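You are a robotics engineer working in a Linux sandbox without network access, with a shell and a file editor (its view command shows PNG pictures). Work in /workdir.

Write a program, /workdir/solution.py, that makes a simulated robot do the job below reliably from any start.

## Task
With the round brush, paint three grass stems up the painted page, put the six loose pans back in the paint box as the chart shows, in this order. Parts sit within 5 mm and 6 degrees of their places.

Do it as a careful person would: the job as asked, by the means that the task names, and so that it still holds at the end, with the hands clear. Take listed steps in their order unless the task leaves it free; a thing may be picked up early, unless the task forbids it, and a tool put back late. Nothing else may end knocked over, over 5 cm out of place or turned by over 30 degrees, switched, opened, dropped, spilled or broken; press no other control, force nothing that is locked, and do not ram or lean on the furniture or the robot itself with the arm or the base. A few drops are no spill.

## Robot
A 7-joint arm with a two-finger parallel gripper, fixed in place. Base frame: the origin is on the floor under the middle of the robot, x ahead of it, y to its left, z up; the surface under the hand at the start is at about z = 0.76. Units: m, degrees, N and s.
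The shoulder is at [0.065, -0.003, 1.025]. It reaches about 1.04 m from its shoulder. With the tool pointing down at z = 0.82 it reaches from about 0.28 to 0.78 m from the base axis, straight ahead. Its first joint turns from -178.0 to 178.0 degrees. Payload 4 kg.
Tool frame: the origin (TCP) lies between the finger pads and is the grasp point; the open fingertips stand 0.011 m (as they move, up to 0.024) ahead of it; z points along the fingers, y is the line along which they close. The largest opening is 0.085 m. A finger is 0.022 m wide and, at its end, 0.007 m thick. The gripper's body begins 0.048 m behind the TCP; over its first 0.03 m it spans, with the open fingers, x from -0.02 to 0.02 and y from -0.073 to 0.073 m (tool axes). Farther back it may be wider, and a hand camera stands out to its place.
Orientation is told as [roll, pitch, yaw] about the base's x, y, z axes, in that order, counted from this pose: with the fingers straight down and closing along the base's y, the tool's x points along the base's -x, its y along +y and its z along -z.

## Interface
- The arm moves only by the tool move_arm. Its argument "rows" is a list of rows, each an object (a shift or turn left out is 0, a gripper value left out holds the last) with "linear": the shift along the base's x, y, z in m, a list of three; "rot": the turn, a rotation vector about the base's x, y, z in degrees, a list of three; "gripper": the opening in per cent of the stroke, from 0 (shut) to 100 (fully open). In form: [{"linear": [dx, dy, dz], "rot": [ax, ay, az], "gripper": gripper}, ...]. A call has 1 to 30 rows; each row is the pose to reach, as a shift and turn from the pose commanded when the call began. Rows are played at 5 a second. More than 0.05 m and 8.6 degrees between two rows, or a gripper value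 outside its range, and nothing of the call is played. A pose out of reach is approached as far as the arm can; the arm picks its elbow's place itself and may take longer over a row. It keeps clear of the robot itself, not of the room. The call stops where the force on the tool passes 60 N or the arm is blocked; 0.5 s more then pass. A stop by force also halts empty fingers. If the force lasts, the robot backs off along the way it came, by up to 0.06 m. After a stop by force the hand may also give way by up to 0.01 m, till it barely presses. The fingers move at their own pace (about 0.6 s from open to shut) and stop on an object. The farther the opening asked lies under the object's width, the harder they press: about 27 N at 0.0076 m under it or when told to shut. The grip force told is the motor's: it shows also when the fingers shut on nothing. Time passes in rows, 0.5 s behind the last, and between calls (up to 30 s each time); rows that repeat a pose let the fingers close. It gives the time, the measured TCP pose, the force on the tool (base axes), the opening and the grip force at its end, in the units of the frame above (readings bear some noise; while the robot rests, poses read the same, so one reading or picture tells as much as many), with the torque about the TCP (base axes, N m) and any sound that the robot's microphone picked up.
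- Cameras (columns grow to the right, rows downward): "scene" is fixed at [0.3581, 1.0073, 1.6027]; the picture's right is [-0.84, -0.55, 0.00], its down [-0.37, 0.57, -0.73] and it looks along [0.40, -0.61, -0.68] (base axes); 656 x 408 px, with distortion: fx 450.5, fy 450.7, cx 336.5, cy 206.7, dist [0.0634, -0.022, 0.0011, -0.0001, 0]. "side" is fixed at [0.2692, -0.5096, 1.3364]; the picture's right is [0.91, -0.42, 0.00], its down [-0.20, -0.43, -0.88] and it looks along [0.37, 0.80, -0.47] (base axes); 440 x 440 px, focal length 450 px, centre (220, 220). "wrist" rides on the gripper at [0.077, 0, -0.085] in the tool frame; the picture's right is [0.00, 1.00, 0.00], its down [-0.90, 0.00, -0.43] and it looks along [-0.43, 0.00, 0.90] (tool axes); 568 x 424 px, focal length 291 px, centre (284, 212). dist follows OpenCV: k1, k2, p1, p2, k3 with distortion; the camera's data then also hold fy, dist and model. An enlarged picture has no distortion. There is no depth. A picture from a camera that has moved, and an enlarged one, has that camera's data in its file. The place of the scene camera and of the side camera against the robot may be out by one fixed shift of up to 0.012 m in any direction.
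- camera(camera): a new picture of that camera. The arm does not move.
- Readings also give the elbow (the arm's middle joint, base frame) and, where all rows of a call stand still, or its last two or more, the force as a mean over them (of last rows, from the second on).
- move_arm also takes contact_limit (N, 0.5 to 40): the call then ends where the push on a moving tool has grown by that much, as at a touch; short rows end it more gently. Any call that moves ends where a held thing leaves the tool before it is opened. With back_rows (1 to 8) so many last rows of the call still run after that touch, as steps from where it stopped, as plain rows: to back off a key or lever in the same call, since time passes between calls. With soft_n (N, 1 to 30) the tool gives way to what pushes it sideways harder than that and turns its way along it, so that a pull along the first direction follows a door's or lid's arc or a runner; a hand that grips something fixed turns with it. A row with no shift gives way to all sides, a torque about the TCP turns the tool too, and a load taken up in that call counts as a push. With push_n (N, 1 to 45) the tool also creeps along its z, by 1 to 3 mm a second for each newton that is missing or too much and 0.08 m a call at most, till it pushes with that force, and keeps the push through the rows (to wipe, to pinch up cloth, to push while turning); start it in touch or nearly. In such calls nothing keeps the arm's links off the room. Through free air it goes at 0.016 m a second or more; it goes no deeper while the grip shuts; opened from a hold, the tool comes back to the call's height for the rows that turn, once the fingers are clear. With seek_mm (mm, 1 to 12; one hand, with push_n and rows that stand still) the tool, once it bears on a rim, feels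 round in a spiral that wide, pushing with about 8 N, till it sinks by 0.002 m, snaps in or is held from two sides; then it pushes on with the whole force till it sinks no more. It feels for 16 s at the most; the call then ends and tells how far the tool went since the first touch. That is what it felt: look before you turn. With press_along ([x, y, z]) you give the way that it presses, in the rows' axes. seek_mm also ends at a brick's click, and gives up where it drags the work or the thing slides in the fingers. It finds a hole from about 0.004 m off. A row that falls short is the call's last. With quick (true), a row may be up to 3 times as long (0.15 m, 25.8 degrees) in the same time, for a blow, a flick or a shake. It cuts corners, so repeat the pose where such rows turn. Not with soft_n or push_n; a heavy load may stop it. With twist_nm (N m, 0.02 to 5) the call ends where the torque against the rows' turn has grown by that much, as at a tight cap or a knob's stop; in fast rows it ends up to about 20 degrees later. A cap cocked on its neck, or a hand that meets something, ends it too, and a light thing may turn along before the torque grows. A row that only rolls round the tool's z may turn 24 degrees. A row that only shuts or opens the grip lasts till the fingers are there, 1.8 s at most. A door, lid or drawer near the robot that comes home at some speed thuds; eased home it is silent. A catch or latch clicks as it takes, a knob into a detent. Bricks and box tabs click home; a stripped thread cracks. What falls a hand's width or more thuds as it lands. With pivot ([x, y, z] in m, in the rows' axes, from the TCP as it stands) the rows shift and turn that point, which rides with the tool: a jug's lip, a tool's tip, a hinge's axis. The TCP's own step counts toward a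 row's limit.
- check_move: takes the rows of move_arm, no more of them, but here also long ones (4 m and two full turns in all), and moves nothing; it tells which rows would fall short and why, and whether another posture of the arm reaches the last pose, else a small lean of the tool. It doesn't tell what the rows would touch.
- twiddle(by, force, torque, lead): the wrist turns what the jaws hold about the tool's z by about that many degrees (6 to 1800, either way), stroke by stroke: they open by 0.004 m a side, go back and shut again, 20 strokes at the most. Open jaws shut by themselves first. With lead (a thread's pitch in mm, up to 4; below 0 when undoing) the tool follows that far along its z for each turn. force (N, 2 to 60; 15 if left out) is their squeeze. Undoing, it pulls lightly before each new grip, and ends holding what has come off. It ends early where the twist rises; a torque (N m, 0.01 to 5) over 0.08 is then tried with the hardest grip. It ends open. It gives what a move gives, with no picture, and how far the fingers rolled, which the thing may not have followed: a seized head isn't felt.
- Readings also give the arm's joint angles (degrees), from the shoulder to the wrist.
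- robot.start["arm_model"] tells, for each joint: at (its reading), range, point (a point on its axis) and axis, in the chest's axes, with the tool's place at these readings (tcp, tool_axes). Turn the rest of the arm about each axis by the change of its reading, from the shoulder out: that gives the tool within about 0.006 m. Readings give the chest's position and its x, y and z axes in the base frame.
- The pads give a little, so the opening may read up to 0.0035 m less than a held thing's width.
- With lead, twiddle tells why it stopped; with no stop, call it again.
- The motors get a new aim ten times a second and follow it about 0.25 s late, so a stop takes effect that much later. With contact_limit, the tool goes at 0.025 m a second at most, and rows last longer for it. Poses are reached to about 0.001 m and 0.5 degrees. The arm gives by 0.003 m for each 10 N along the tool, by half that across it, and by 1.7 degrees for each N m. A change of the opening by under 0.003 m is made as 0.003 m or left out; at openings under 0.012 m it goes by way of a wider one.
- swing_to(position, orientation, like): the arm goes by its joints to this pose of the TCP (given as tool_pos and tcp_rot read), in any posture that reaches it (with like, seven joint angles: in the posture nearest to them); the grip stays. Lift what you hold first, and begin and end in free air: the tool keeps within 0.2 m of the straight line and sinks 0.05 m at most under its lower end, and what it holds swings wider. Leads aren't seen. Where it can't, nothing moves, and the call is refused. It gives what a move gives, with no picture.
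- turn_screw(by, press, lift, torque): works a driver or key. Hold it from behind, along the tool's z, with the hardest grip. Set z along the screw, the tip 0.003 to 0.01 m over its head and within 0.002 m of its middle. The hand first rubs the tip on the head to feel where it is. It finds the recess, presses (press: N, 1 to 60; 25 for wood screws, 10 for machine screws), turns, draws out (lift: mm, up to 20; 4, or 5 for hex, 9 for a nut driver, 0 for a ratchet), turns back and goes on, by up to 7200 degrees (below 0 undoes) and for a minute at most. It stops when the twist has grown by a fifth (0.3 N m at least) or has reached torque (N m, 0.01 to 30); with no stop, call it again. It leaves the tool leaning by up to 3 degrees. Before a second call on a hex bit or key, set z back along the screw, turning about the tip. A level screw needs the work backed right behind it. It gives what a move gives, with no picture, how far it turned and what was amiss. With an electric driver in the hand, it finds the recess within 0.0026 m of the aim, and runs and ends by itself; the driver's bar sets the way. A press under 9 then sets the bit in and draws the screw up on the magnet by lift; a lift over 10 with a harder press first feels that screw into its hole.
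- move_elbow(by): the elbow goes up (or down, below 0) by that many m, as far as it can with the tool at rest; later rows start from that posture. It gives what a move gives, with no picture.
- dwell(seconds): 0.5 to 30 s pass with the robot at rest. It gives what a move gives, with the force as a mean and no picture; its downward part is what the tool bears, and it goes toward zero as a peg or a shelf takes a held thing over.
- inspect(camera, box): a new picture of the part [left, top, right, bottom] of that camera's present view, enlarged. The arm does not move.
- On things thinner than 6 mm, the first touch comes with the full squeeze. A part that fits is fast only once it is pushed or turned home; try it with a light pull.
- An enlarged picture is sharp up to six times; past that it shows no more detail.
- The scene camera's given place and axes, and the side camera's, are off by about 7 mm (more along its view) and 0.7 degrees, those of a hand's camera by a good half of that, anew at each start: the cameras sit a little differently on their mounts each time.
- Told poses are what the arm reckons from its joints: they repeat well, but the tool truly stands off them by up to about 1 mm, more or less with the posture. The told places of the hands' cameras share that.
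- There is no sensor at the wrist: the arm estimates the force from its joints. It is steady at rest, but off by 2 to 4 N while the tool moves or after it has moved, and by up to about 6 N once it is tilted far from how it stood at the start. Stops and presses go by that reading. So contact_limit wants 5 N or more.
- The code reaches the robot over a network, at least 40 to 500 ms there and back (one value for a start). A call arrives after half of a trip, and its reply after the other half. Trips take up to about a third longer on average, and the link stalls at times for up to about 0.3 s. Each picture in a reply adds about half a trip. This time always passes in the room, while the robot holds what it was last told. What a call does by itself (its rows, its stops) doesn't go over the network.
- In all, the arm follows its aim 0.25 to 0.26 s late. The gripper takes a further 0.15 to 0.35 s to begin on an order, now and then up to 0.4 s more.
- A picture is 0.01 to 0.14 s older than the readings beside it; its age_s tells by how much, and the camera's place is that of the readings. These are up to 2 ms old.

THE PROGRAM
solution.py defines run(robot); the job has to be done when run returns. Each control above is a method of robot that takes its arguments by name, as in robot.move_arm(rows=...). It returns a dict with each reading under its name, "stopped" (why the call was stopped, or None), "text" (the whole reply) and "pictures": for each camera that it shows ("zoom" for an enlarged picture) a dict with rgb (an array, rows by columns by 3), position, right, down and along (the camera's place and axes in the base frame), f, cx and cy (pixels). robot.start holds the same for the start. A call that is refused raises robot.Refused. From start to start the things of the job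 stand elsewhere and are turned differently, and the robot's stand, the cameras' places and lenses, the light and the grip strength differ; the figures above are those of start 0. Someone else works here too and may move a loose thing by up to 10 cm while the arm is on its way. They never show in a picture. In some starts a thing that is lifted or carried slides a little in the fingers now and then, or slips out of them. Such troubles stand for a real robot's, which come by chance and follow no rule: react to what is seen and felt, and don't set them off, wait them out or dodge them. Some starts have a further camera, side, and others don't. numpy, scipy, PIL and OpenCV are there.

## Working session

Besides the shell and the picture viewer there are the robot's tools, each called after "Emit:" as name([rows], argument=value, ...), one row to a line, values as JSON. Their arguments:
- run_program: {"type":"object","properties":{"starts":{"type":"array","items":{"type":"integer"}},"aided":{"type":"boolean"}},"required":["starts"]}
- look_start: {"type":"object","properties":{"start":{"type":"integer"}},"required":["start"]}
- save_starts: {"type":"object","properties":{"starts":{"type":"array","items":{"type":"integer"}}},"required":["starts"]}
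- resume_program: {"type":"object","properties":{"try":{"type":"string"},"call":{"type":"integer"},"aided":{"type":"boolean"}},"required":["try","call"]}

Start 0 reads:
t: 0.0
tool_pos: [0.2618, 0.3782, 1.0117]
tcp_rot: [0.0, 0.0, 0.1]
force: [0.0, 0.0, 0.0]
wrist_torque: [0.0, 0.0, 0.0]
finger_gap: 0.0852
grip_force: 0.1
joint angles: [60.6, 18.3, -1.5, 90.9, 0.5, 70.8, 117.9]
elbow: [0.1289, 0.1119, 1.424]
chest position: [-0.0001, -0.0, 1.0248]
chest axes: [[1.0, 0.0, 0.0], [0.0, 1.0, 0.0], [0.0, 0.0, 1.0]]
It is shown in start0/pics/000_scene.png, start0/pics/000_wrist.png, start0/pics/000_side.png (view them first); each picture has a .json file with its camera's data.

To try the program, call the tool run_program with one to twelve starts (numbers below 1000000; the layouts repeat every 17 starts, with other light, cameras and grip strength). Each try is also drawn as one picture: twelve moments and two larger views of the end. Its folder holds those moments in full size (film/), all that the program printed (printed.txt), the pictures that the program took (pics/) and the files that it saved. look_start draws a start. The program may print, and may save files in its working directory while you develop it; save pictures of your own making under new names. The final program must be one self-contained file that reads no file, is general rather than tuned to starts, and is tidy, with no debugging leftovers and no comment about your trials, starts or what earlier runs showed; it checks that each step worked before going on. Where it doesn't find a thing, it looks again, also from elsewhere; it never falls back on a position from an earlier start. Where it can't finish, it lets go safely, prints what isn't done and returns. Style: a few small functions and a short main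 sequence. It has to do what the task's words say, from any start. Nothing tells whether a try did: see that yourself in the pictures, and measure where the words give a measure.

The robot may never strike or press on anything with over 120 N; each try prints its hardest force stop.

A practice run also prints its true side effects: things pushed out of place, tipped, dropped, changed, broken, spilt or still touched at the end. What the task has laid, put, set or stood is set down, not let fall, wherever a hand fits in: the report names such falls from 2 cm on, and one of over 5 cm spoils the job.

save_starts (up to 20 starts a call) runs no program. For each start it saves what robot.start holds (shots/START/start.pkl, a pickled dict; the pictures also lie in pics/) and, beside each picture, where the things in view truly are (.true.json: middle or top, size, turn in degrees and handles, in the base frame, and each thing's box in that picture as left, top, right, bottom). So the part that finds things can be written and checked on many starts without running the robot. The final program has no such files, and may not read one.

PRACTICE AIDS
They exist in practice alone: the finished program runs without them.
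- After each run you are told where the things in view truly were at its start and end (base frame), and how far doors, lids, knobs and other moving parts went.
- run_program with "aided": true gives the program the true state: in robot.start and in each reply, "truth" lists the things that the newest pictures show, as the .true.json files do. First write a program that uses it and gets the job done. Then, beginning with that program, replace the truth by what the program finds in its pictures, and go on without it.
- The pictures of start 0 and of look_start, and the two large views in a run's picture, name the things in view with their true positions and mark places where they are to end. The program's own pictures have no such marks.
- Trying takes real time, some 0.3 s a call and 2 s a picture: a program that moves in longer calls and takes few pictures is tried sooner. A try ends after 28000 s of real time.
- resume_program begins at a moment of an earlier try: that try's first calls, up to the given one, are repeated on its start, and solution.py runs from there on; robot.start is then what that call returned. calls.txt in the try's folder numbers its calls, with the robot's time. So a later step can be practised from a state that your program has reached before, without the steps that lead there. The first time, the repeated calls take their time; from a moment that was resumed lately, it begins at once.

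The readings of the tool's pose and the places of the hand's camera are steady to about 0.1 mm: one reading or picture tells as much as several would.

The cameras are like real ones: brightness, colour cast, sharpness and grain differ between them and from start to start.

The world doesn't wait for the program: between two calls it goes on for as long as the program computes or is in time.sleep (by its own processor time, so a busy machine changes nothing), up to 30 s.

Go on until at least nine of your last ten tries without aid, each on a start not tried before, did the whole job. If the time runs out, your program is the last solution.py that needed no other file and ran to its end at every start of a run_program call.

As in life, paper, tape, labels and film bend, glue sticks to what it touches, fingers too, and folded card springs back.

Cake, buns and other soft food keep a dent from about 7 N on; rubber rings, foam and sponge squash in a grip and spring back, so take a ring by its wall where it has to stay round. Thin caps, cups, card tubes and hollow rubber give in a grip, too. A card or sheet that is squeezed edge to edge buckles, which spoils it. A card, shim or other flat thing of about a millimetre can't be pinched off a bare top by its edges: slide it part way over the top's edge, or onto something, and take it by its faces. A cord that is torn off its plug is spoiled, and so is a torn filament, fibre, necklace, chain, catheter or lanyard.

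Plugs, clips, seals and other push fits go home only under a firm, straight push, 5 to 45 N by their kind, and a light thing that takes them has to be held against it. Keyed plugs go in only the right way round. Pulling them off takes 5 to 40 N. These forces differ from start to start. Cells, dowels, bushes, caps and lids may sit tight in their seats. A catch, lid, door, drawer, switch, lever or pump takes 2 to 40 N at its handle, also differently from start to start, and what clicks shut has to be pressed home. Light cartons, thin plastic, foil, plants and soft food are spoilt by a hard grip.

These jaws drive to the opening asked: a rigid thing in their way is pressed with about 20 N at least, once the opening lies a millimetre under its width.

View /workdir/start0/pics/000_scene.png

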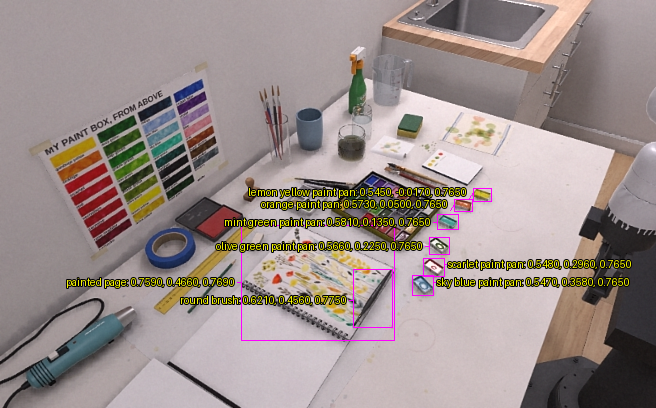

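View /workdir/start0/pics/000_wrist.png

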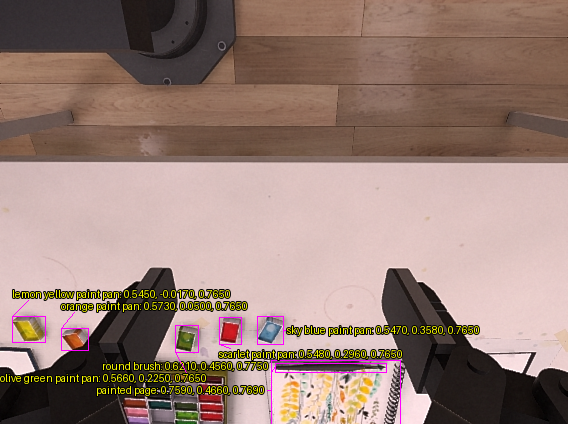

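View /workdir/start0/pics/000_side.png

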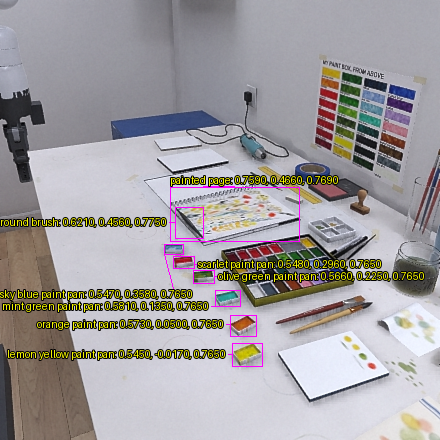

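```bash
cd /workdir; ls -laR . | head -50; for f in start0/pics/*.json; do echo $f; cat $f; echo; done; nproc; free -g; python -c "import cv2, scipy, numpy; print(cv2.__version__, scipy.__version__, numpy.__version__)"; python --version
```

```text
.:
total 16
drwxr-xr-x  4 agent agent 4096 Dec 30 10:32 .
drwxr-xr-x 22 root  root  4096 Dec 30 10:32 ..
drwxr-xr-x  2 agent agent 4096 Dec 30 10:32 pics
drwxr-xr-x  3 agent agent 4096 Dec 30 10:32 start0

./pics:
total 8
drwxr-xr-x 2 agent agent 4096 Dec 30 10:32 .
drwxr-xr-x 4 agent agent 4096 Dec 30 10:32 ..

./start0:
total 12
drwxr-xr-x 3 agent agent 4096 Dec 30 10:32 .
drwxr-xr-x 4 agent agent 4096 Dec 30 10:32 ..
drwxr-xr-x 2 agent agent 4096 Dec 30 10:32 pics

./start0/pics:
total 1048
drwxr-xr-x 2 agent agent   4096 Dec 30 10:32 .
drwxr-xr-x 3 agent agent   4096 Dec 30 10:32 ..
-rw-r--r-- 1 agent agent    274 Jan  1  1970 000_scene.json
-rw-r--r-- 1 agent agent 424086 Jan  1  1970 000_scene.png
-rw-r--r-- 1 agent agent    199 Jan  1  1970 000_side.json
-rw-r--r-- 1 agent agent 306683 Jan  1  1970 000_side.png
-rw-r--r-- 1 agent agent    197 Jan  1  1970 000_wrist.json
-rw-r--r-- 1 agent agent 317551 Jan  1  1970 000_wrist.png
start0/pics/000_scene.json
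{"position": [0.3581, 1.0073, 1.6027], "right": [-0.8353, -0.5498, 0.0], "down": [-0.3739, 0.568, -0.7332], "along": [0.4032, -0.6125, -0.68], "f": 450.5, "cx": 336.5, "cy": 206.7, "fy": 450.7, "dist": [0.0634, -0.022, 0.0011, -0.0001, 0], "model": "radial", "age_s": 0.095}
start0/pics/000_side.json
{"position": [0.2692, -0.5096, 1.3364], "right": [0.9073, -0.4206, 0.0], "down": [-0.1986, -0.4284, -0.8815], "along": [0.3707, 0.7998, -0.4721], "f": 450.1, "cx": 220.0, "cy": 220.0, "age_s": 0.099}
start0/pics/000_wrist.json
{"position": [0.1859, 0.3773, 1.0952], "right": [-0.0004, 1.0, -0.0004], "down": [0.9029, 0.0005, 0.4299], "along": [0.4299, -0.0002, -0.9029], "f": 291.4, "cx": 284.0, "cy": 212.0, "age_s": 0.036}
2
               total        used        free      shared  buff/cache   available
Mem:               3           0           3           0           0           3
Swap:              0           0           0
4.12.0 1.16.1 2.3.5
Python 3.13.15
```

Emit:
save_starts(starts=[0,1,2,3,4,5,6,7,8,9,10,11,12,13,14,15,16])

```text
shots/0: start.pkl, pics/000_scene.true.json, pics/000_wrist.true.json, pics/000_side.true.json
shots/1: start.pkl, pics/000_scene.true.json, pics/000_wrist.true.json, pics/000_side.true.json
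shots/2: start.pkl, pics/000_scene.true.json, pics/000_wrist.true.json, pics/000_side.true.json
shots/3: start.pkl, pics/000_scene.true.json, pics/000_wrist.true.json, pics/000_side.true.json
shots/4: start.pkl, pics/000_scene.true.json, pics/000_wrist.true.json, pics/000_side.true.json
shots/5: start.pkl, pics/000_scene.true.json, pics/000_wrist.true.json, pics/000_side.true.json
shots/6: start.pkl, pics/000_scene.true.json, pics/000_wrist.true.json, pics/000_side.true.json
shots/7: start.pkl, pics/000_scene.true.json, pics/000_wrist.true.json, pics/000_side.true.json
shots/8: start.pkl, pics/000_scene.true.json, pics/000_wrist.true.json, pics/000_side.true.json
shots/9: start.pkl, pics/000_scene.true.json, pics/000_wrist.true.json, pics/000_side.true.json
shots/10: start.pkl, pics/000_scene.true.json, pics/000_wrist.true.json, pics/000_side.true.json
shots/11: start.pkl, pics/000_scene.true.json, pics/000_wrist.true.json, pics/000_side.true.json
shots/12: start.pkl, pics/000_scene.true.json, pics/000_wrist.true.json, pics/000_side.true.json
shots/13: start.pkl, pics/000_scene.true.json, pics/000_wrist.true.json, pics/000_side.true.json
shots/14: start.pkl, pics/000_scene.true.json, pics/000_wrist.true.json, pics/000_side.true.json
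shots/15: start.pkl, pics/000_scene.true.json, pics/000_wrist.true.json, pics/000_side.true.json
shots/16: start.pkl, pics/000_scene.true.json, pics/000_wrist.true.json, pics/000_side.true.json
```

```bash
cd /workdir; ls -R shots/0; cat shots/0/pics/000_scene.true.json; echo; cat shots/0/pics/000_wrist.true.json; echo; python -c "
import pickle
s=pickle.load(open('shots/0/start.pkl','rb'))
for k,v in s.items():
    if k=='pictures':
        for c,p in v.items(): print(c,{a:(b.shape if a=='rgb' else b) for a,b in p.items()})
    else: print(k,':',v)
"
```

```text
shots/0:
pics
start.pkl

shots/0/pics:
000_scene.json
000_scene.png
000_scene.true.json
000_side.json
000_side.png
000_side.true.json
000_wrist.json
000_wrist.png
000_wrist.true.json
{"time_s": 0.0, "things": [{"name": "round brush", "centre": [0.621, 0.456, 0.775], "size": [0.182, 0.012, 0.012], "yaw": 92.0, "tilt": 1, "foot_top_z": [0.767, 0.782], "box": [353, 269, 392, 327]}, {"name": "painted page", "centre": [0.759, 0.466, 0.769], "handles": [[0.653, 0.359, 0.769]], "moves": "turns", "axis": [-1.0, -0.04, 0.0], "pivot": [0.754, 0.576, 0.766], "now": -0.0, "shut_open": [0.0, 180.0], "box": [241, 225, 394, 340]}, {"name": "orange paint pan", "centre": [0.573, 0.05, 0.765], "size": [0.044, 0.027, 0.01], "yaw": 12.0, "tilt": 0, "foot_top_z": [0.76, 0.77], "box": [454, 199, 472, 211]}, {"name": "scarlet paint pan", "centre": [0.548, 0.296, 0.765], "size": [0.044, 0.027, 0.01], "yaw": -12.0, "tilt": 0, "foot_top_z": [0.76, 0.77], "box": [423, 258, 444, 276]}, {"name": "olive green paint pan", "centre": [0.566, 0.225, 0.765], "size": [0.044, 0.027, 0.01], "yaw": -17.0, "tilt": 0, "foot_top_z": [0.76, 0.77], "box": [429, 237, 449, 254]}, {"name": "lemon yellow paint pan", "centre": [0.545, -0.017, 0.765], "size":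 [0.044, 0.027, 0.01], "yaw": 3.0, "tilt": 0, "foot_top_z": [0.76, 0.77], "box": [473, 188, 491, 201]}, {"name": "sky blue paint pan", "centre": [0.547, 0.358, 0.765], "size": [0.044, 0.027, 0.01], "yaw": -24.0, "tilt": 0, "foot_top_z": [0.76, 0.77], "box": [412, 275, 433, 295]}, {"name": "mint green paint pan", "centre": [0.581, 0.135, 0.765], "size": [0.044, 0.027, 0.01], "yaw": -4.0, "tilt": 0, "foot_top_z": [0.76, 0.77], "box": [437, 214, 458, 229]}]}
{"time_s": 0.0, "things": [{"name": "round brush", "centre": [0.621, 0.456, 0.775], "size": [0.182, 0.012, 0.012], "yaw": 92.0, "tilt": 1, "foot_top_z": [0.767, 0.782], "box": [275, 363, 386, 372]}, {"name": "painted page", "centre": [0.759, 0.466, 0.769], "handles": [[0.653, 0.359, 0.769]], "moves": "turns", "axis": [-1.0, -0.04, 0.0], "pivot": [0.754, 0.576, 0.766], "now": -0.0, "shut_open": [0.0, 180.0], "box": [271, 360, 400, 424]}, {"name": "orange paint pan", "centre": [0.573, 0.05, 0.765], "size": [0.044, 0.027, 0.01], "yaw": 12.0, "tilt": 0, "foot_top_z": [0.76, 0.77], "box": [61, 328, 88, 350]}, {"name": "scarlet paint pan", "centre": [0.548, 0.296, 0.765], "size": [0.044, 0.027, 0.01], "yaw": -12.0, "tilt": 0, "foot_top_z": [0.76, 0.77], "box": [219, 317, 241, 344]}, {"name": "olive green paint pan", "centre": [0.566, 0.225, 0.765], "size": [0.044, 0.027, 0.01], "yaw": -17.0, "tilt": 0, "foot_top_z": [0.76, 0.77], "box": [175, 325, 198, 352]}, {"name": "lemon yellow paint pan", "centre": [0.545, -0.017, 0.765], "size": [0.044, 0.027, 0.01], "yaw": 3.0, "tilt": 0, "foot_top_z": [0.76, 0.77], "box": [12, 316, 45, 342]}, {"name": "sky blue paint pan", "centre": [0.547, 0.358, 0.765], "size": [0.044, 0.027, 0.01], "yaw": -24.0, "tilt": 0, "foot_top_z": [0.76, 0.77], "box": [257, 316, 283, 344]}, {"name": "mint green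 paint pan", "centre": [0.581, 0.135, 0.765], "size": [0.044, 0.027, 0.01], "yaw": -4.0, "tilt": 0, "foot_top_z": [0.76, 0.77]}]}
stopped : None
text : t: 0.0
tool_pos: [0.2618, 0.3782, 1.0117]
tcp_rot: [0.0, 0.0, 0.1]
force: [0.0, 0.0, 0.0]
wrist_torque: [0.0, 0.0, 0.0]
finger_gap: 0.0852
grip_force: 0.1
joint angles: [60.6, 18.3, -1.5, 90.9, 0.5, 70.8, 117.9]
elbow: [0.1289, 0.1119, 1.424]
chest position: [-0.0001, -0.0, 1.0248]
chest axes: [[1.0, 0.0, 0.0], [0.0, 1.0, 0.0], [0.0, 0.0, 1.0]]
t : 0.0
tool_pos : [0.2618, 0.3782, 1.0117]
tcp_rot : [0.0, 0.0, 0.1]
force : [0.0, 0.0, 0.0]
wrist_torque : [0.0, 0.0, 0.0]
finger_gap : 0.0852
grip_force : 0.1
joint angles : [60.6, 18.3, -1.5, 90.9, 0.5, 70.8, 117.9]
elbow : [0.1289, 0.1119, 1.424]
chest position : [-0.0001, -0.0, 1.0248]
chest axes : [[1.0, 0.0, 0.0], [0.0, 1.0, 0.0], [0.0, 0.0, 1.0]]
scene {'position': array([0.3581, 1.0073, 1.6027]), 'right': array([-0.8353, -0.5498,  0.    ]), 'down': array([-0.3739,  0.568 , -0.7332]), 'along': array([ 0.4032, -0.6125, -0.68  ]), 'f': 450.5, 'cx': 336.5, 'cy': 206.7, 'fy': 450.7, 'dist': array([ 0.0634, -0.022 ,  0.0011, -0.0001,  0.    ]), 'model': 'radial', 'age_s': 0.095, 'rgb': (408, 656, 3)}
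wrist {'position': array([0.1859, 0.3773, 1.0952]), 'right': array([-4.e-04,  1.e+00, -4.e-04]), 'down': array([9.029e-01, 5.000e-04, 4.299e-01]), 'along': array([ 4.299e-01, -2.000e-04, -9.029e-01]), 'f': 291.4, 'cx': 284.0, 'cy': 212.0, 'age_s': 0.036, 'rgb': (424, 568, 3)}
side {'position': array([ 0.2692, -0.5096,  1.3364]), 'right': array([ 0.9073, -0.4206,  0.    ]), 'down': array([-0.1986, -0.4284, -0.8815]), 'along': array([ 0.3707,  0.7998, -0.4721]), 'f': 450.1, 'cx': 220.0, 'cy': 220.0, 'age_s': 0.099, 'rgb': (440, 440, 3)}
arm_model : {'at': [60.62, 18.29, -1.49, 90.9, 0.45, 70.82, 117.88], 'range': [[-175.0, 175.0], [-126.0, 126.0], [-175.0, 175.0], [2.0, 145.0], [-175.0, 175.0], [-117.0, 117.0], [-175.0, 175.0]], 'point': [[0.06, 0.0, -0.1284], [0.0647, -0.0026, 0.0], [0.1026, 0.0518, 0.1998], [0.1294, 0.1123, 0.3996], [0.2156, 0.2894, 0.3311], [0.2621, 0.378, 0.2963], [0.2618, 0.3781, 0.1289]], 'axis': [[0.0, 0.0, 1.0], [-0.8714, 0.4906, 0.0], [-0.154, -0.2735, -0.9495], [-0.8832, 0.4689, 0.0081], [-0.4406, -0.8354, 0.3285], [-0.8844, 0.4667, 0.0007], [0.0006, -0.0003, 1.0]], 'slides': [False, False, False, False, False, False, False], 'tcp': [0.2618, 0.3782, -0.0132], 'tool_axes': [[-1.0, -0.001, 0.0006], [-0.001, 1.0, 0.0003], [-0.0006, 0.0003, -1.0]]}
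```

```bash
cd /workdir; python -c "
import pickle,json,glob
for i in range(17):
    s=pickle.load(open(f'shots/{i}/start.pkl','rb'))
    print('---',i,s['tool_pos'],s['tcp_rot'],s['chest position'],s['joint angles'],list(s['pictures']))
    for c,p in s['pictures'].items(): print('   ',c,p['rgb'].shape,p['position'],p['along'],p['f'],p.get('dist'))
    T={}
    for f in glob.glob(f'shots/{i}/pics/*.true.json'):
        for t in json.load(open(f))['things']: T[t['name']]=t
    for n,t in sorted(T.items()): print('     ',n,t['centre'],t.get('size'),t.get('yaw'),t.get('pivot',''),t.get('axis',''))
"
```

```text
--- 0 [0.2618, 0.3782, 1.0117] [0.0, 0.0, 0.1] [-0.0001, -0.0, 1.0248] [60.6, 18.3, -1.5, 90.9, 0.5, 70.8, 117.9] ['scene', 'wrist', 'side']
    scene (408, 656, 3) [0.3581 1.0073 1.6027] [ 0.4032 -0.6125 -0.68  ] 450.5 [ 0.0634 -0.022   0.0011 -0.0001  0.    ]
    wrist (424, 568, 3) [0.1859 0.3773 1.0952] [ 4.299e-01 -2.000e-04 -9.029e-01] 291.4 None
    side (440, 440, 3) [ 0.2692 -0.5096  1.3364] [ 0.3707  0.7998 -0.4721] 450.1 None
      lemon yellow paint pan [0.545, -0.017, 0.765] [0.044, 0.027, 0.01] 3.0  
      mint green paint pan [0.581, 0.135, 0.765] [0.044, 0.027, 0.01] -4.0  
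      olive green paint pan [0.566, 0.225, 0.765] [0.044, 0.027, 0.01] -17.0  
      orange paint pan [0.573, 0.05, 0.765] [0.044, 0.027, 0.01] 12.0  
      painted page [0.759, 0.466, 0.769] None None [0.754, 0.576, 0.766] [-1.0, -0.04, 0.0]
      round brush [0.621, 0.456, 0.775] [0.182, 0.012, 0.012] 92.0  
      scarlet paint pan [0.548, 0.296, 0.765] [0.044, 0.027, 0.01] -12.0  
      sky blue paint pan [0.547, 0.358, 0.765] [0.044, 0.027, 0.01] -24.0  
--- 1 [0.4602, 0.0096, 1.0212] [0.0, -0.1, 0.0] [-0.0, 0.0, 1.0247] [127.6, -42.4, 86.4, 96.5, 42.5, 87.5, 135.4] ['scene', 'wrist', 'side']
    scene (408, 656, 3) [0.2531 1.318  1.6858] [ 0.3573 -0.7368 -0.574 ] 550.0 [ 0.0634 -0.022   0.0011 -0.0001  0.    ]
    wrist (424, 568, 3) [0.3831 0.0084 1.1047] [ 0.4307 -0.0012 -0.9025] 291.4 None
    side (440, 440, 3) [0.755  1.2623 1.1343] [ 0.0354 -0.9742 -0.2229] 322.0 None
      black paint pan [0.648, 0.11, 0.768] [0.044, 0.027, 0.01] -95.0  
      blue grey paint pan [0.617, 0.067, 0.768] [0.044, 0.027, 0.01] -95.0  
      burnt sienna paint pan [0.671, 0.062, 0.768] [0.044, 0.027, 0.01] -95.0  
      forest green paint pan [0.594, 0.116, 0.768] [0.044, 0.027, 0.01] -95.0  
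      lemon yellow paint pan [0.519, -0.045, 0.765] [0.044, 0.027, 0.01] -1.0  
      mint green paint pan [0.514, 0.081, 0.765] [0.044, 0.027, 0.01] -14.0  
      ochre yellow paint pan [0.598, 0.161, 0.768] [0.044, 0.027, 0.01] -95.0  
      olive green paint pan [0.501, 0.179, 0.765] [0.044, 0.027, 0.01] -7.0  
      orange paint pan [0.513, 0.004, 0.765] [0.044, 0.027, 0.01] 15.0  
      painted page [0.724, 0.405, 0.769] None None [0.727, 0.516, 0.766] [-1.0, 0.03, 0.0]
      pine green paint pan [0.621, 0.112, 0.768] [0.044, 0.027, 0.01] -95.0  
      raw umber paint pan [0.644, 0.065, 0.768] [0.044, 0.027, 0.01] -95.0  
      round brush [0.586, 0.405, 0.775] [0.182, 0.012, 0.012] 88.0  
      scarlet paint pan [0.508, 0.23, 0.765] [0.044, 0.027, 0.01] -4.0  
      sky blue paint pan [0.522, 0.322, 0.765] [0.044, 0.027, 0.01] 10.0  
      white paint pan [0.59, 0.072, 0.768] [0.044, 0.027, 0.01] -95.0  
--- 2 [0.4569, 0.1896, 1.0266] [0.0, 0.0, -0.1] [-0.0001, 0.0002, 1.0248] [-1.7, 24.1, -40.4, 85.8, 15.8, 76.0, 139.9] ['scene', 'wrist', 'side']
    scene (408, 656, 3) [0.2792 1.0936 1.5346] [ 0.4028 -0.6616 -0.6325] 446.1 [ 0.0634 -0.022   0.0011 -0.0001  0.    ]
    wrist (424, 568, 3) [0.379  0.1903 1.1101] [ 0.4301 -0.0018 -0.9028] 291.4 None
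    side (440, 440, 3) [-0.0036 -0.358   1.1264] [ 0.6251  0.7316 -0.272 ] 604.4 None
      black paint pan [0.598, 0.209, 0.768] [0.044, 0.027, 0.01] -95.0  
      blue grey paint pan [0.567, 0.167, 0.768] [0.044, 0.027, 0.01] -95.0  
      crimson paint pan [0.552, 0.305, 0.768] [0.044, 0.027, 0.01] -95.0  
      forest green paint pan [0.544, 0.216, 0.768] [0.044, 0.027, 0.01] -95.0  
      lemon yellow paint pan [0.474, 0.053, 0.765] [0.044, 0.027, 0.01] -2.0  
      mint green paint pan [0.452, 0.193, 0.765] [0.044, 0.027, 0.01] -18.0  
      ochre yellow paint pan [0.548, 0.261, 0.768] [0.044, 0.027, 0.01] -95.0  
      olive green paint pan [0.459, 0.258, 0.765] [0.044, 0.027, 0.01] 15.0  
      orange paint pan [0.481, 0.132, 0.765] [0.044, 0.027, 0.01] 3.0  
      painted page [0.659, 0.5, 0.769] None None [0.668, 0.61, 0.766] [-1.0, 0.08, 0.0]
      pine green paint pan [0.571, 0.212, 0.768] [0.044, 0.027, 0.01] -95.0  
      raw umber paint pan [0.594, 0.165, 0.768] [0.044, 0.027, 0.01] -95.0  
      round brush [0.521, 0.507, 0.775] [0.182, 0.012, 0.012] 85.0  
      scarlet paint pan [0.46, 0.327, 0.765] [0.044, 0.027, 0.01] 22.0  
      sky blue paint pan [0.457, 0.414, 0.765] [0.044, 0.027, 0.01] -23.0  
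      white paint pan [0.54, 0.172, 0.768] [0.044, 0.027, 0.01] -95.0  
--- 3 [0.2848, 0.3613, 1.0686] [0.0, 0.0, 0.0] [0.0002, 0.0002, 1.0247] [55.0, 16.0, -4.0, 83.4, 1.1, 80.6, 121.0] ['scene', 'wrist', 'side']
    scene (408, 656, 3) [ 0.4458 -0.2852  1.7273] [ 0.2081  0.5583 -0.8031] 391.3 [ 0.0634 -0.022   0.0011 -0.0001  0.    ]
    wrist (424, 568, 3) [0.2084 0.3618 1.1523] [ 4.305e-01  6.000e-04 -9.026e-01] 291.4 None
    side (440, 440, 3) [0.4543 1.2017 1.2437] [ 0.3125 -0.8887 -0.3354] 309.8 None
      lemon yellow paint pan [0.511, -0.037, 0.765] [0.044, 0.027, 0.01] 24.0  
      mint green paint pan [0.509, 0.116, 0.765] [0.044, 0.027, 0.01] -5.0  
      olive green paint pan [0.506, 0.168, 0.765] [0.044, 0.027, 0.01] -1.0  
      orange paint pan [0.513, 0.024, 0.765] [0.044, 0.027, 0.01] -24.0  
      painted page [0.722, 0.393, 0.769] None None [0.721, 0.504, 0.766] [-1.0, -0.01, 0.0]
      round brush [0.584, 0.388, 0.775] [0.182, 0.012, 0.012] 90.0  
      scarlet paint pan [0.53, 0.227, 0.765] [0.044, 0.027, 0.01] -8.0  
      sky blue paint pan [0.518, 0.315, 0.765] [0.044, 0.027, 0.01] -2.0  
--- 4 [0.419, 0.1066, 1.079] [0.0, 0.0, 0.0] [0.0, 0.0002, 1.0248] [-36.4, 25.0, -78.3, 89.2, 24.5, 85.8, 137.4] ['scene', 'wrist', 'side']
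    scene (408, 656, 3) [0.2194 1.0733 1.4136] [ 0.4946 -0.7014 -0.5133] 452.4 [ 0.0634 -0.022   0.0011 -0.0001  0.    ]
    wrist (424, 568, 3) [0.3429 0.1059 1.1628] [ 4.306e-01 -5.000e-04 -9.026e-01] 291.4 None
    side (440, 440, 3) [ 0.2918 -1.3059  1.445 ] [ 0.2111  0.9236 -0.3201] 604.4 None
      black paint pan [0.648, 0.16, 0.768] [0.044, 0.027, 0.01] -95.0  
      blue grey paint pan [0.617, 0.117, 0.768] [0.044, 0.027, 0.01] -95.0  
      crimson paint pan [0.602, 0.255, 0.768] [0.044, 0.027, 0.01] -95.0  
      forest green paint pan [0.594, 0.166, 0.768] [0.044, 0.027, 0.01] -95.0  
      lemon yellow paint pan [0.523, 0.006, 0.765] [0.044, 0.027, 0.01] 24.0  
      mint green paint pan [0.502, 0.13, 0.765] [0.044, 0.027, 0.01] 6.0  
      ochre yellow paint pan [0.598, 0.211, 0.768] [0.044, 0.027, 0.01] -95.0  
      olive green paint pan [0.501, 0.21, 0.765] [0.044, 0.027, 0.01] 34.0  
      orange paint pan [0.525, 0.076, 0.765] [0.044, 0.027, 0.01] 6.0  
      painted page [0.715, 0.461, 0.769] None None [0.718, 0.571, 0.766] [-1.0, 0.03, 0.0]
      pine green paint pan [0.621, 0.162, 0.768] [0.044, 0.027, 0.01] -95.0  
      raw umber paint pan [0.644, 0.115, 0.768] [0.044, 0.027, 0.01] -95.0  
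      round brush [0.577, 0.461, 0.775] [0.182, 0.012, 0.012] 88.0  
      scarlet paint pan [0.506, 0.315, 0.765] [0.044, 0.027, 0.01] -20.0  
      sky blue paint pan [0.51, 0.382, 0.765] [0.044, 0.027, 0.01] -12.0  
      white paint pan [0.59, 0.122, 0.768] [0.044, 0.027, 0.01] -95.0  
--- 5 [0.4572, -0.0491, 1.0651] [0.0, 0.0, -0.1] [0.0002, 0.0, 1.0247] [120.5, -45.0, 78.6, 90.2, 44.4, 97.9, 141.2] ['scene', 'wrist', 'side']
    scene (408, 656, 3) [0.598  1.3977 1.8055] [ 0.1625 -0.7345 -0.6588] 550.0 [ 0.0634 -0.022   0.0011 -0.0001  0.    ]
    wrist (424, 568, 3) [ 0.3803 -0.0497  1.1486] [ 4.299e-01 -2.000e-04 -9.029e-01] 291.4 None
    side (440, 440, 3) [0.1783 1.0977 1.3278] [ 0.5705 -0.7028 -0.425 ] 311.7 None
      blue grey paint pan [0.667, 0.167, 0.768] [0.044, 0.027, 0.01] -95.0  
      flat wash brush [0.73, 0.075, 0.766] [0.2, 0.017, 0.011] -2.0  
      forest green paint pan [0.644, 0.216, 0.768] [0.044, 0.027, 0.01] -95.0  
      lemon yellow paint pan [0.57, 0.066, 0.765] [0.044, 0.027, 0.01] -9.0  
      mint green paint pan [0.582, 0.198, 0.765] [0.044, 0.027, 0.01] -1.0  
      mop brush [0.738, 0.048, 0.765] [0.195, 0.012, 0.012] 1.0  
      olive green paint pan [0.562, 0.249, 0.765] [0.044, 0.027, 0.01] -22.0  
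      orange paint pan [0.555, 0.132, 0.765] [0.044, 0.027, 0.01] 16.0  
      paint rag [0.67, -0.265, 0.761] None None  
      painted page [0.773, 0.499, 0.769] None None [0.772, 0.61, 0.766] [-1.0, -0.01, 0.0]
      postcard block [0.665, -0.045, 0.764] [0.105, 0.148, 0.008] -94.0  
      raw umber paint pan [0.694, 0.165, 0.768] [0.044, 0.027, 0.01] -95.0  
      round brush [0.635, 0.494, 0.775] [0.182, 0.012, 0.012] 90.0  
      scarlet paint pan [0.553, 0.364, 0.765] [0.044, 0.027, 0.01] -22.0  
      sky blue paint pan [0.578, 0.437, 0.765] [0.044, 0.027, 0.01] 1.0  
      white paint pan [0.64, 0.172, 0.768] [0.044, 0.027, 0.01] -95.0  
--- 6 [0.3229, 0.3979, 1.0076] [0.1, 0.0, -0.2] [0.0001, -0.0001, 1.0247] [54.9, 24.7, -2.2, 81.9, 0.9, 73.3, 122.7] ['scene', 'wrist', 'side']
    scene (408, 656, 3) [0.6489 1.0282 1.5376] [ 0.14   -0.7706 -0.6218] 454.8 [ 0.0634 -0.022   0.0011 -0.0001  0.    ]
    wrist (424, 568, 3) [0.2455 0.3971 1.0917] [ 4.299e-01 -4.000e-04 -9.029e-01] 291.4 None
    side (440, 440, 3) [ 0.0103 -0.4412  1.2907] [ 0.5712  0.6897 -0.4451] 530.9 None
      crimson paint pan [0.602, 0.155, 0.768] [0.044, 0.027, 0.01] -95.0  
      lemon yellow paint pan [0.493, -0.126, 0.765] [0.044, 0.027, 0.01] 6.0  
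      mint green paint pan [0.505, 0.043, 0.765] [0.044, 0.027, 0.01] 0.0  
      olive green paint pan [0.507, 0.127, 0.765] [0.044, 0.027, 0.01] -12.0  
      orange paint pan [0.504, -0.009, 0.765] [0.044, 0.027, 0.01] -6.0  
      painted page [0.719, 0.347, 0.769] None None [0.721, 0.457, 0.766] [-1.0, 0.01, 0.0]
      round brush [0.581, 0.344, 0.775] [0.182, 0.012, 0.012] 89.0  
      scarlet paint pan [0.512, 0.212, 0.765] [0.044, 0.027, 0.01] -13.0  
      sky blue paint pan [0.522, 0.283, 0.765] [0.044, 0.027, 0.01] -7.0  
--- 7 [0.3211, 0.2774, 1.0985] [0.0, 0.0, 0.0] [-0.0001, 0.0, 1.0247] [44.1, 9.5, -3.0, 86.4, 0.5, 84.2, 132.9] ['scene', 'wrist', 'side']
    scene (408, 656, 3) [ 0.2028 -0.2836  1.5226] [ 0.4546  0.6258 -0.6337] 424.3 [ 0.0634 -0.022   0.0011 -0.0001  0.    ]
    wrist (424, 568, 3) [0.2436 0.2775 1.1824] [ 4.320e-01  6.000e-04 -9.018e-01] 291.4 None
    side (440, 440, 3) [0.7314 1.276  1.2549] [ 0.1085 -0.9311 -0.3482] 313.1 None
      lemon yellow paint pan [0.583, -0.005, 0.765] [0.044, 0.027, 0.01] 9.0  
      mint green paint pan [0.575, 0.143, 0.765] [0.044, 0.027, 0.01] 9.0  
      olive green paint pan [0.56, 0.211, 0.765] [0.044, 0.027, 0.01] -20.0  
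      orange paint pan [0.563, 0.054, 0.765] [0.044, 0.027, 0.01] -8.0  
      painted page [0.773, 0.458, 0.769] None None [0.775, 0.569, 0.766] [-1.0, 0.02, 0.0]
      round brush [0.635, 0.457, 0.775] [0.182, 0.012, 0.012] 88.0  
      scarlet paint pan [0.558, 0.315, 0.765] [0.044, 0.027, 0.01] 4.0  
      sky blue paint pan [0.579, 0.377, 0.765] [0.044, 0.027, 0.01] -1.0  
--- 8 [0.4545, -0.075, 1.0909] [0.0, -0.1, 0.0] [-0.0, 0.0, 1.0249] [4.7, 12.2, 20.2, 84.9, -4.2, 83.5, -164.5] ['scene', 'wrist', 'side']
    scene (408, 656, 3) [-0.1006  1.0679  1.7394] [ 0.5515 -0.5699 -0.6091] 550.0 [ 0.0634 -0.022   0.0011 -0.0001  0.    ]
    wrist (424, 568, 3) [ 0.3768 -0.0759  1.1741] [ 0.4318 -0.0013 -0.9019] 291.4 None
    side (440, 440, 3) [ 0.1343 -0.5599  1.1756] [ 0.4205  0.8449 -0.3305] 455.4 None
      blue grey paint pan [0.567, 0.067, 0.768] [0.044, 0.027, 0.01] -95.0  
      burnt sienna paint pan [0.621, 0.062, 0.768] [0.044, 0.027, 0.01] -95.0  
      flat wash brush [0.63, -0.025, 0.766] [0.2, 0.017, 0.011] -2.0  
      forest green paint pan [0.544, 0.116, 0.768] [0.044, 0.027, 0.01] -95.0  
      lemon yellow paint pan [0.45, -0.037, 0.765] [0.044, 0.027, 0.01] 18.0  
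      mint green paint pan [0.45, 0.105, 0.765] [0.044, 0.027, 0.01] -9.0  
      mop brush [0.638, -0.052, 0.765] [0.195, 0.012, 0.012] 1.0  
      olive green paint pan [0.457, 0.177, 0.765] [0.044, 0.027, 0.01] 2.0  
      orange paint pan [0.466, 0.025, 0.765] [0.044, 0.027, 0.01] 18.0  
      painted page [0.657, 0.412, 0.769] None None [0.65, 0.522, 0.766] [-1.0, -0.06, 0.0]
      postcard block [0.565, -0.145, 0.764] [0.105, 0.148, 0.008] -94.0  
      raw umber paint pan [0.594, 0.065, 0.768] [0.044, 0.027, 0.01] -95.0  
      round brush [0.519, 0.4, 0.775] [0.182, 0.012, 0.012] 93.0  
      scarlet paint pan [0.478, 0.233, 0.765] [0.044, 0.027, 0.01] -7.0  
      sky blue paint pan [0.459, 0.323, 0.765] [0.044, 0.027, 0.01] -3.0  
      white paint pan [0.54, 0.072, 0.768] [0.044, 0.027, 0.01] -95.0  
--- 9 [0.2144, 0.4237, 1.0047] [0.0, 0.0, 0.2] [-0.0, -0.0, 1.0248] [69.0, 21.4, -1.1, 87.6, 0.4, 71.0, 110.0] ['scene', 'wrist', 'side']
    scene (408, 656, 3) [ 0.4573 -0.2801  1.7203] [ 0.147   0.5895 -0.7943] 414.3 [ 0.0634 -0.022   0.0011 -0.0001  0.    ]
    wrist (424, 568, 3) [0.1365 0.4236 1.0883] [ 0.4304  0.001  -0.9026] 291.4 None
    side (440, 440, 3) [-0.0036  1.0065  1.3048] [ 0.6358 -0.6592 -0.4016] 329.5 None
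      crimson paint pan [0.552, 0.255, 0.768] [0.044, 0.027, 0.01] -95.0  
      lemon yellow paint pan [0.485, 0.005, 0.765] [0.044, 0.027, 0.01] 8.0  
      mint green paint pan [0.48, 0.144, 0.765] [0.044, 0.027, 0.01] -7.0  
      olive green paint pan [0.445, 0.231, 0.765] [0.044, 0.027, 0.01] -2.0  
      orange paint pan [0.478, 0.077, 0.765] [0.044, 0.027, 0.01] 15.0  
      painted page [0.655, 0.445, 0.769] None None [0.659, 0.556, 0.766] [-1.0, 0.04, 0.0]
      round brush [0.516, 0.447, 0.775] [0.182, 0.012, 0.012] 87.0  
      scarlet paint pan [0.443, 0.317, 0.765] [0.044, 0.027, 0.01] 3.0  
      sky blue paint pan [0.467, 0.385, 0.765] [0.044, 0.027, 0.01] -10.0  
--- 10 [0.3579, 0.2892, 1.0574] [0.0, 0.0, 0.0] [-0.0002, 0.0, 1.0249] [41.1, 14.9, -3.8, 87.0, 1.0, 78.1, 135.0] ['scene', 'wrist', 'side']
    scene (408, 656, 3) [ 0.3845 -0.2266  1.7572] [ 0.3059  0.4622 -0.8323] 352.5 [ 0.0634 -0.022   0.0011 -0.0001  0.    ]
    wrist (424, 568, 3) [0.28   0.2892 1.1409] [ 4.311e-01  2.000e-04 -9.023e-01] 291.4 None
    side (440, 440, 3) [ 0.2309 -0.6171  1.1057] [ 0.4411  0.8614 -0.2517] 476.2 None
      crimson paint pan [0.652, 0.155, 0.768] [0.044, 0.027, 0.01] -95.0  
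      lemon yellow paint pan [0.559, -0.104, 0.765] [0.044, 0.027, 0.01] 9.0  
      mint green paint pan [0.547, 0.056, 0.765] [0.044, 0.027, 0.01] -3.0  
      ochre yellow paint pan [0.648, 0.111, 0.768] [0.044, 0.027, 0.01] -95.0  
      olive green paint pan [0.562, 0.115, 0.765] [0.044, 0.027, 0.01] -12.0  
      orange paint pan [0.576, -0.044, 0.765] [0.044, 0.027, 0.01] -20.0  
      painted page [0.768, 0.35, 0.769] None None [0.774, 0.46, 0.766] [-1.0, 0.05, 0.0]
      round brush [0.63, 0.353, 0.775] [0.182, 0.012, 0.012] 87.0  
      scarlet paint pan [0.571, 0.187, 0.765] [0.044, 0.027, 0.01] 14.0  
      sky blue paint pan [0.581, 0.25, 0.765] [0.044, 0.027, 0.01] -6.0  
--- 11 [0.5436, -0.0001, 1.0085] [0.0, 0.0, 0.0] [-0.0, -0.0001, 1.0248] [-30.1, 34.8, -52.9, 79.2, 27.6, 79.3, 157.2] ['scene', 'wrist', 'side']
    scene (408, 656, 3) [0.6196 1.2083 1.4808] [ 0.1976 -0.7967 -0.5712] 432.2 [ 0.0634 -0.022   0.0011 -0.0001  0.    ]
    wrist (424, 568, 3) [4.6680e-01 9.0000e-04 1.0919e+00] [ 0.43    0.0014 -0.9028] 291.4 None
    side (440, 440, 3) [ 0.2551 -0.4895  1.204 ] [ 0.3926  0.8505 -0.3499] 454.0 None
      blue grey paint pan [0.667, 0.167, 0.768] [0.044, 0.027, 0.01] -95.0  
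      burnt sienna paint pan [0.721, 0.162, 0.768] [0.044, 0.027, 0.01] -95.0  
      flat wash brush [0.73, 0.075, 0.766] [0.2, 0.017, 0.011] -2.0  
      forest green paint pan [0.644, 0.216, 0.768] [0.044, 0.027, 0.01] -95.0  
      lemon yellow paint pan [0.551, 0.056, 0.765] [0.044, 0.027, 0.01] 15.0  
      mint green paint pan [0.568, 0.195, 0.765] [0.044, 0.027, 0.01] 0.0  
      mop brush [0.738, 0.048, 0.765] [0.195, 0.012, 0.012] 1.0  
      olive green paint pan [0.559, 0.259, 0.765] [0.044, 0.027, 0.01] 18.0  
      orange paint pan [0.565, 0.136, 0.765] [0.044, 0.027, 0.01] 10.0  
      painted page [0.753, 0.507, 0.769] None None [0.749, 0.617, 0.766] [-1.0, -0.04, 0.0]
      postcard block [0.665, -0.045, 0.764] [0.105, 0.148, 0.008] -94.0  
      raw umber paint pan [0.694, 0.165, 0.768] [0.044, 0.027, 0.01] -95.0  
      round brush [0.615, 0.497, 0.775] [0.182, 0.012, 0.012] 92.0  
      scarlet paint pan [0.558, 0.336, 0.765] [0.044, 0.027, 0.01] 6.0  
      sky blue paint pan [0.552, 0.419, 0.765] [0.044, 0.027, 0.01] 4.0  
      white paint pan [0.64, 0.172, 0.768] [0.044, 0.027, 0.01] -95.0  
--- 12 [0.1879, 0.3253, 1.0947] [0.0, -0.1, 0.2] [-0.0001, 0.0001, 1.0247] [68.4, 5.2, 0.0, 92.1, 0.1, 82.8, 111.8] ['scene', 'wrist', 'side']
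    scene (408, 656, 3) [0.227  1.0567 1.5023] [ 0.4403 -0.6804 -0.5859] 446.4 [ 0.0634 -0.022   0.0011 -0.0001  0.    ]
    wrist (424, 568, 3) [0.1119 0.3244 1.1785] [ 0.4308  0.0017 -0.9024] 291.4 None
    side (440, 440, 3) [ 0.3656 -0.615   1.1504] [ 0.205   0.9336 -0.2938] 393.2 None
      lemon yellow paint pan [0.442, 0.012, 0.765] [0.044, 0.027, 0.01] -11.0  
      mint green paint pan [0.447, 0.152, 0.765] [0.044, 0.027, 0.01] 11.0  
      olive green paint pan [0.475, 0.224, 0.765] [0.044, 0.027, 0.01] 1.0  
      orange paint pan [0.461, 0.074, 0.765] [0.044, 0.027, 0.01] 25.0  
      painted page [0.652, 0.431, 0.769] None None [0.651, 0.542, 0.766] [-1.0, -0.01, 0.0]
      round brush [0.514, 0.425, 0.775] [0.182, 0.012, 0.012] 90.0  
      scarlet paint pan [0.452, 0.301, 0.765] [0.044, 0.027, 0.01] -9.0  
      sky blue paint pan [0.445, 0.366, 0.765] [0.044, 0.027, 0.01] 10.0  
--- 13 [0.4052, 0.2188, 1.1009] [0.1, -0.1, 0.0] [0.0001, 0.0001, 1.0248] [8.2, 15.7, -32.7, 80.6, 8.4, 86.0, 139.5] ['scene', 'wrist', 'side']
    scene (408, 656, 3) [0.169  0.7381 1.6953] [ 0.4764 -0.4514 -0.7545] 456.3 [ 0.0634 -0.022   0.0011 -0.0001  0.    ]
    wrist (424, 568, 3) [0.3273 0.2192 1.1845] [ 4.305e-01  7.000e-04 -9.026e-01] 291.4 None
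    side (440, 440, 3) [0.3733 1.2257 1.1332] [ 0.3316 -0.9171 -0.2212] 307.5 None
      blue grey paint pan [0.567, 0.067, 0.768] [0.044, 0.027, 0.01] -95.0  
      carmine paint pan [0.606, 0.199, 0.768] [0.044, 0.027, 0.01] -95.0  
      crimson paint pan [0.552, 0.205, 0.768] [0.044, 0.027, 0.01] -95.0  
      forest green paint pan [0.544, 0.116, 0.768] [0.044, 0.027, 0.01] -95.0  
      lemon yellow paint pan [0.482, -0.047, 0.765] [0.044, 0.027, 0.01] 4.0  
      mint green paint pan [0.475, 0.111, 0.765] [0.044, 0.027, 0.01] -4.0  
      ochre yellow paint pan [0.548, 0.161, 0.768] [0.044, 0.027, 0.01] -95.0  
      olive green paint pan [0.471, 0.165, 0.765] [0.044, 0.027, 0.01] -2.0  
      orange paint pan [0.476, 0.004, 0.765] [0.044, 0.027, 0.01] -10.0  
      painted page [0.648, 0.376, 0.769] None None [0.647, 0.487, 0.766] [-1.0, -0.02, 0.0]
      pine green paint pan [0.571, 0.112, 0.768] [0.044, 0.027, 0.01] -95.0  
      rose madder paint pan [0.579, 0.204, 0.768] [0.044, 0.027, 0.01] -95.0  
      round brush [0.51, 0.37, 0.775] [0.182, 0.012, 0.012] 90.0  
      scarlet paint pan [0.466, 0.223, 0.765] [0.044, 0.027, 0.01] -10.0  
      sky blue paint pan [0.449, 0.301, 0.765] [0.044, 0.027, 0.01] 28.0  
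      white paint pan [0.54, 0.072, 0.768] [0.044, 0.027, 0.01] -95.0  
--- 14 [0.5048, 0.0222, 1.0363] [0.0, 0.0, 0.0] [-0.0001, -0.0, 1.0247] [-36.1, 33.5, -66.7, 83.0, 30.7, 83.4, 149.4] ['scene', 'wrist', 'side']
    scene (408, 656, 3) [0.3906 0.9623 1.727 ] [ 0.3335 -0.4844 -0.8088] 437.2 [ 0.0634 -0.022   0.0011 -0.0001  0.    ]
    wrist (424, 568, 3) [0.4284 0.0215 1.1199] [ 4.313e-01 -7.000e-04 -9.022e-01] 291.4 None
    side (440, 440, 3) [-0.026   1.496   1.3007] [ 0.5565 -0.7774 -0.2932] 435.8 None
      blue grey paint pan [0.617, 0.217, 0.768] [0.044, 0.027, 0.01] -95.0  
      burnt sienna paint pan [0.671, 0.212, 0.768] [0.044, 0.027, 0.01] -95.0  
      flat wash brush [0.68, 0.125, 0.766] [0.2, 0.017, 0.011] -2.0  
      forest green paint pan [0.594, 0.266, 0.768] [0.044, 0.027, 0.01] -95.0  
      lemon yellow paint pan [0.509, 0.101, 0.765] [0.044, 0.027, 0.01] -20.0  
      mint green paint pan [0.523, 0.247, 0.765] [0.044, 0.027, 0.01] -11.0  
      mop brush [0.688, 0.098, 0.765] [0.195, 0.012, 0.012] 1.0  
      olive green paint pan [0.514, 0.302, 0.765] [0.044, 0.027, 0.01] -2.0  
      orange paint pan [0.526, 0.171, 0.765] [0.044, 0.027, 0.01] 13.0  
      painted page [0.705, 0.549, 0.769] None None [0.708, 0.659, 0.766] [-1.0, 0.03, 0.0]
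      postcard block [0.615, 0.005, 0.764] [0.105, 0.148, 0.008] -94.0  
      raw umber paint pan [0.644, 0.215, 0.768] [0.044, 0.027, 0.01] -95.0  
      round brush [0.566, 0.549, 0.775] [0.182, 0.012, 0.012] 88.0  
      scarlet paint pan [0.495, 0.41, 0.765] [0.044, 0.027, 0.01] 13.0  
      sky blue paint pan [0.519, 0.46, 0.765] [0.044, 0.027, 0.01] -6.0  
      white paint pan [0.59, 0.222, 0.768] [0.044, 0.027, 0.01] -95.0  
--- 15 [0.459, 0.0268, 1.0436] [0.0, 0.0, -0.1] [0.0, -0.0001, 1.0248] [-39.7, 24.4, -63.5, 90.4, 22.1, 79.0, 153.9] ['scene', 'wrist', 'side']
    scene (408, 656, 3) [0.5924 1.2366 1.4587] [ 0.145  -0.8224 -0.5501] 454.1 [ 0.0634 -0.022   0.0011 -0.0001  0.    ]
    wrist (424, 568, 3) [0.3825 0.0258 1.1271] [ 0.4308 -0.0013 -0.9024] 291.4 None
    side (440, 440, 3) [ 0.1981 -0.849   1.3377] [ 0.2906  0.8928 -0.3441] 579.4 None
      blue grey paint pan [0.567, 0.167, 0.768] [0.044, 0.027, 0.01] -95.0  
      burnt sienna paint pan [0.621, 0.162, 0.768] [0.044, 0.027, 0.01] -95.0  
      flat wash brush [0.63, 0.075, 0.766] [0.2, 0.017, 0.011] -2.0  
      forest green paint pan [0.544, 0.216, 0.768] [0.044, 0.027, 0.01] -95.0  
      lemon yellow paint pan [0.454, 0.057, 0.765] [0.044, 0.027, 0.01] 13.0  
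      mint green paint pan [0.474, 0.205, 0.765] [0.044, 0.027, 0.01] 17.0  
      mop brush [0.638, 0.048, 0.765] [0.195, 0.012, 0.012] 1.0  
      olive green paint pan [0.47, 0.26, 0.765] [0.044, 0.027, 0.01] 23.0  
      orange paint pan [0.447, 0.14, 0.765] [0.044, 0.027, 0.01] -4.0  
      painted page [0.671, 0.516, 0.769] None None [0.673, 0.627, 0.766] [-1.0, 0.02, 0.0]
      postcard block [0.565, -0.045, 0.764] [0.105, 0.148, 0.008] -94.0  
      raw umber paint pan [0.594, 0.165, 0.768] [0.044, 0.027, 0.01] -95.0  
      round brush [0.532, 0.516, 0.775] [0.182, 0.012, 0.012] 88.0  
      scarlet paint pan [0.444, 0.323, 0.765] [0.044, 0.027, 0.01] -11.0  
      sky blue paint pan [0.481, 0.399, 0.765] [0.044, 0.027, 0.01] 30.0  
      white paint pan [0.54, 0.172, 0.768] [0.044, 0.027, 0.01] -95.0  
--- 16 [0.2138, 0.4071, 1.0455] [0.0, 0.0, -0.1] [0.0001, -0.0001, 1.0248] [67.2, 17.9, -2.7, 85.0, 0.8, 77.1, 110.0] ['scene', 'wrist', 'side']
    scene (408, 656, 3) [ 0.2086 -0.2782  1.6331] [ 0.4294  0.5774 -0.6944] 415.6 [ 0.0634 -0.022   0.0011 -0.0001  0.    ]
    wrist (424, 568, 3) [0.1362 0.4064 1.1289] [ 4.315e-01  7.000e-04 -9.021e-01] 291.4 None
    side (440, 440, 3) [0.3351 1.2697 1.1682] [ 0.4404 -0.8634 -0.2462] 333.9 None
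      lemon yellow paint pan [0.543, -0.009, 0.765] [0.044, 0.027, 0.01] 0.0  
      mint green paint pan [0.579, 0.155, 0.765] [0.044, 0.027, 0.01] -8.0  
      olive green paint pan [0.575, 0.239, 0.765] [0.044, 0.027, 0.01] -1.0  
      orange paint pan [0.557, 0.05, 0.765] [0.044, 0.027, 0.01] 15.0  
      painted page [0.771, 0.438, 0.769] None None [0.772, 0.549, 0.766] [-1.0, 0.01, 0.0]
      round brush [0.633, 0.436, 0.775] [0.182, 0.012, 0.012] 89.0  
      scarlet paint pan [0.558, 0.293, 0.765] [0.044, 0.027, 0.01] 3.0  
      sky blue paint pan [0.581, 0.371, 0.765] [0.044, 0.027, 0.01] 8.0  
```

```bash
cd /workdir; mkdir -p v; python -c "
import pickle,cv2,numpy as np
ims=[]
for i in range(17):
    s=pickle.load(open(f'shots/{i}/start.pkl','rb'))
    im=s['pictures']['scene']['rgb'][:,:,::-1].copy()
    im=cv2.resize(im,(656,420))
    cv2.putText(im,str(i),(5,25),0,1,(0,0,255),2)
    ims.append(im)
ims.append(ims[0]*0)
for k in range(3):
    a=ims[k*6:k*6+6]
    cv2.imwrite(f'v/scenes{k}.png',np.vstack([np.hstack(a[0:2]),np.hstack(a[2:4]),np.hstack(a[4:6])]))
"
```

```text
(no output)
```

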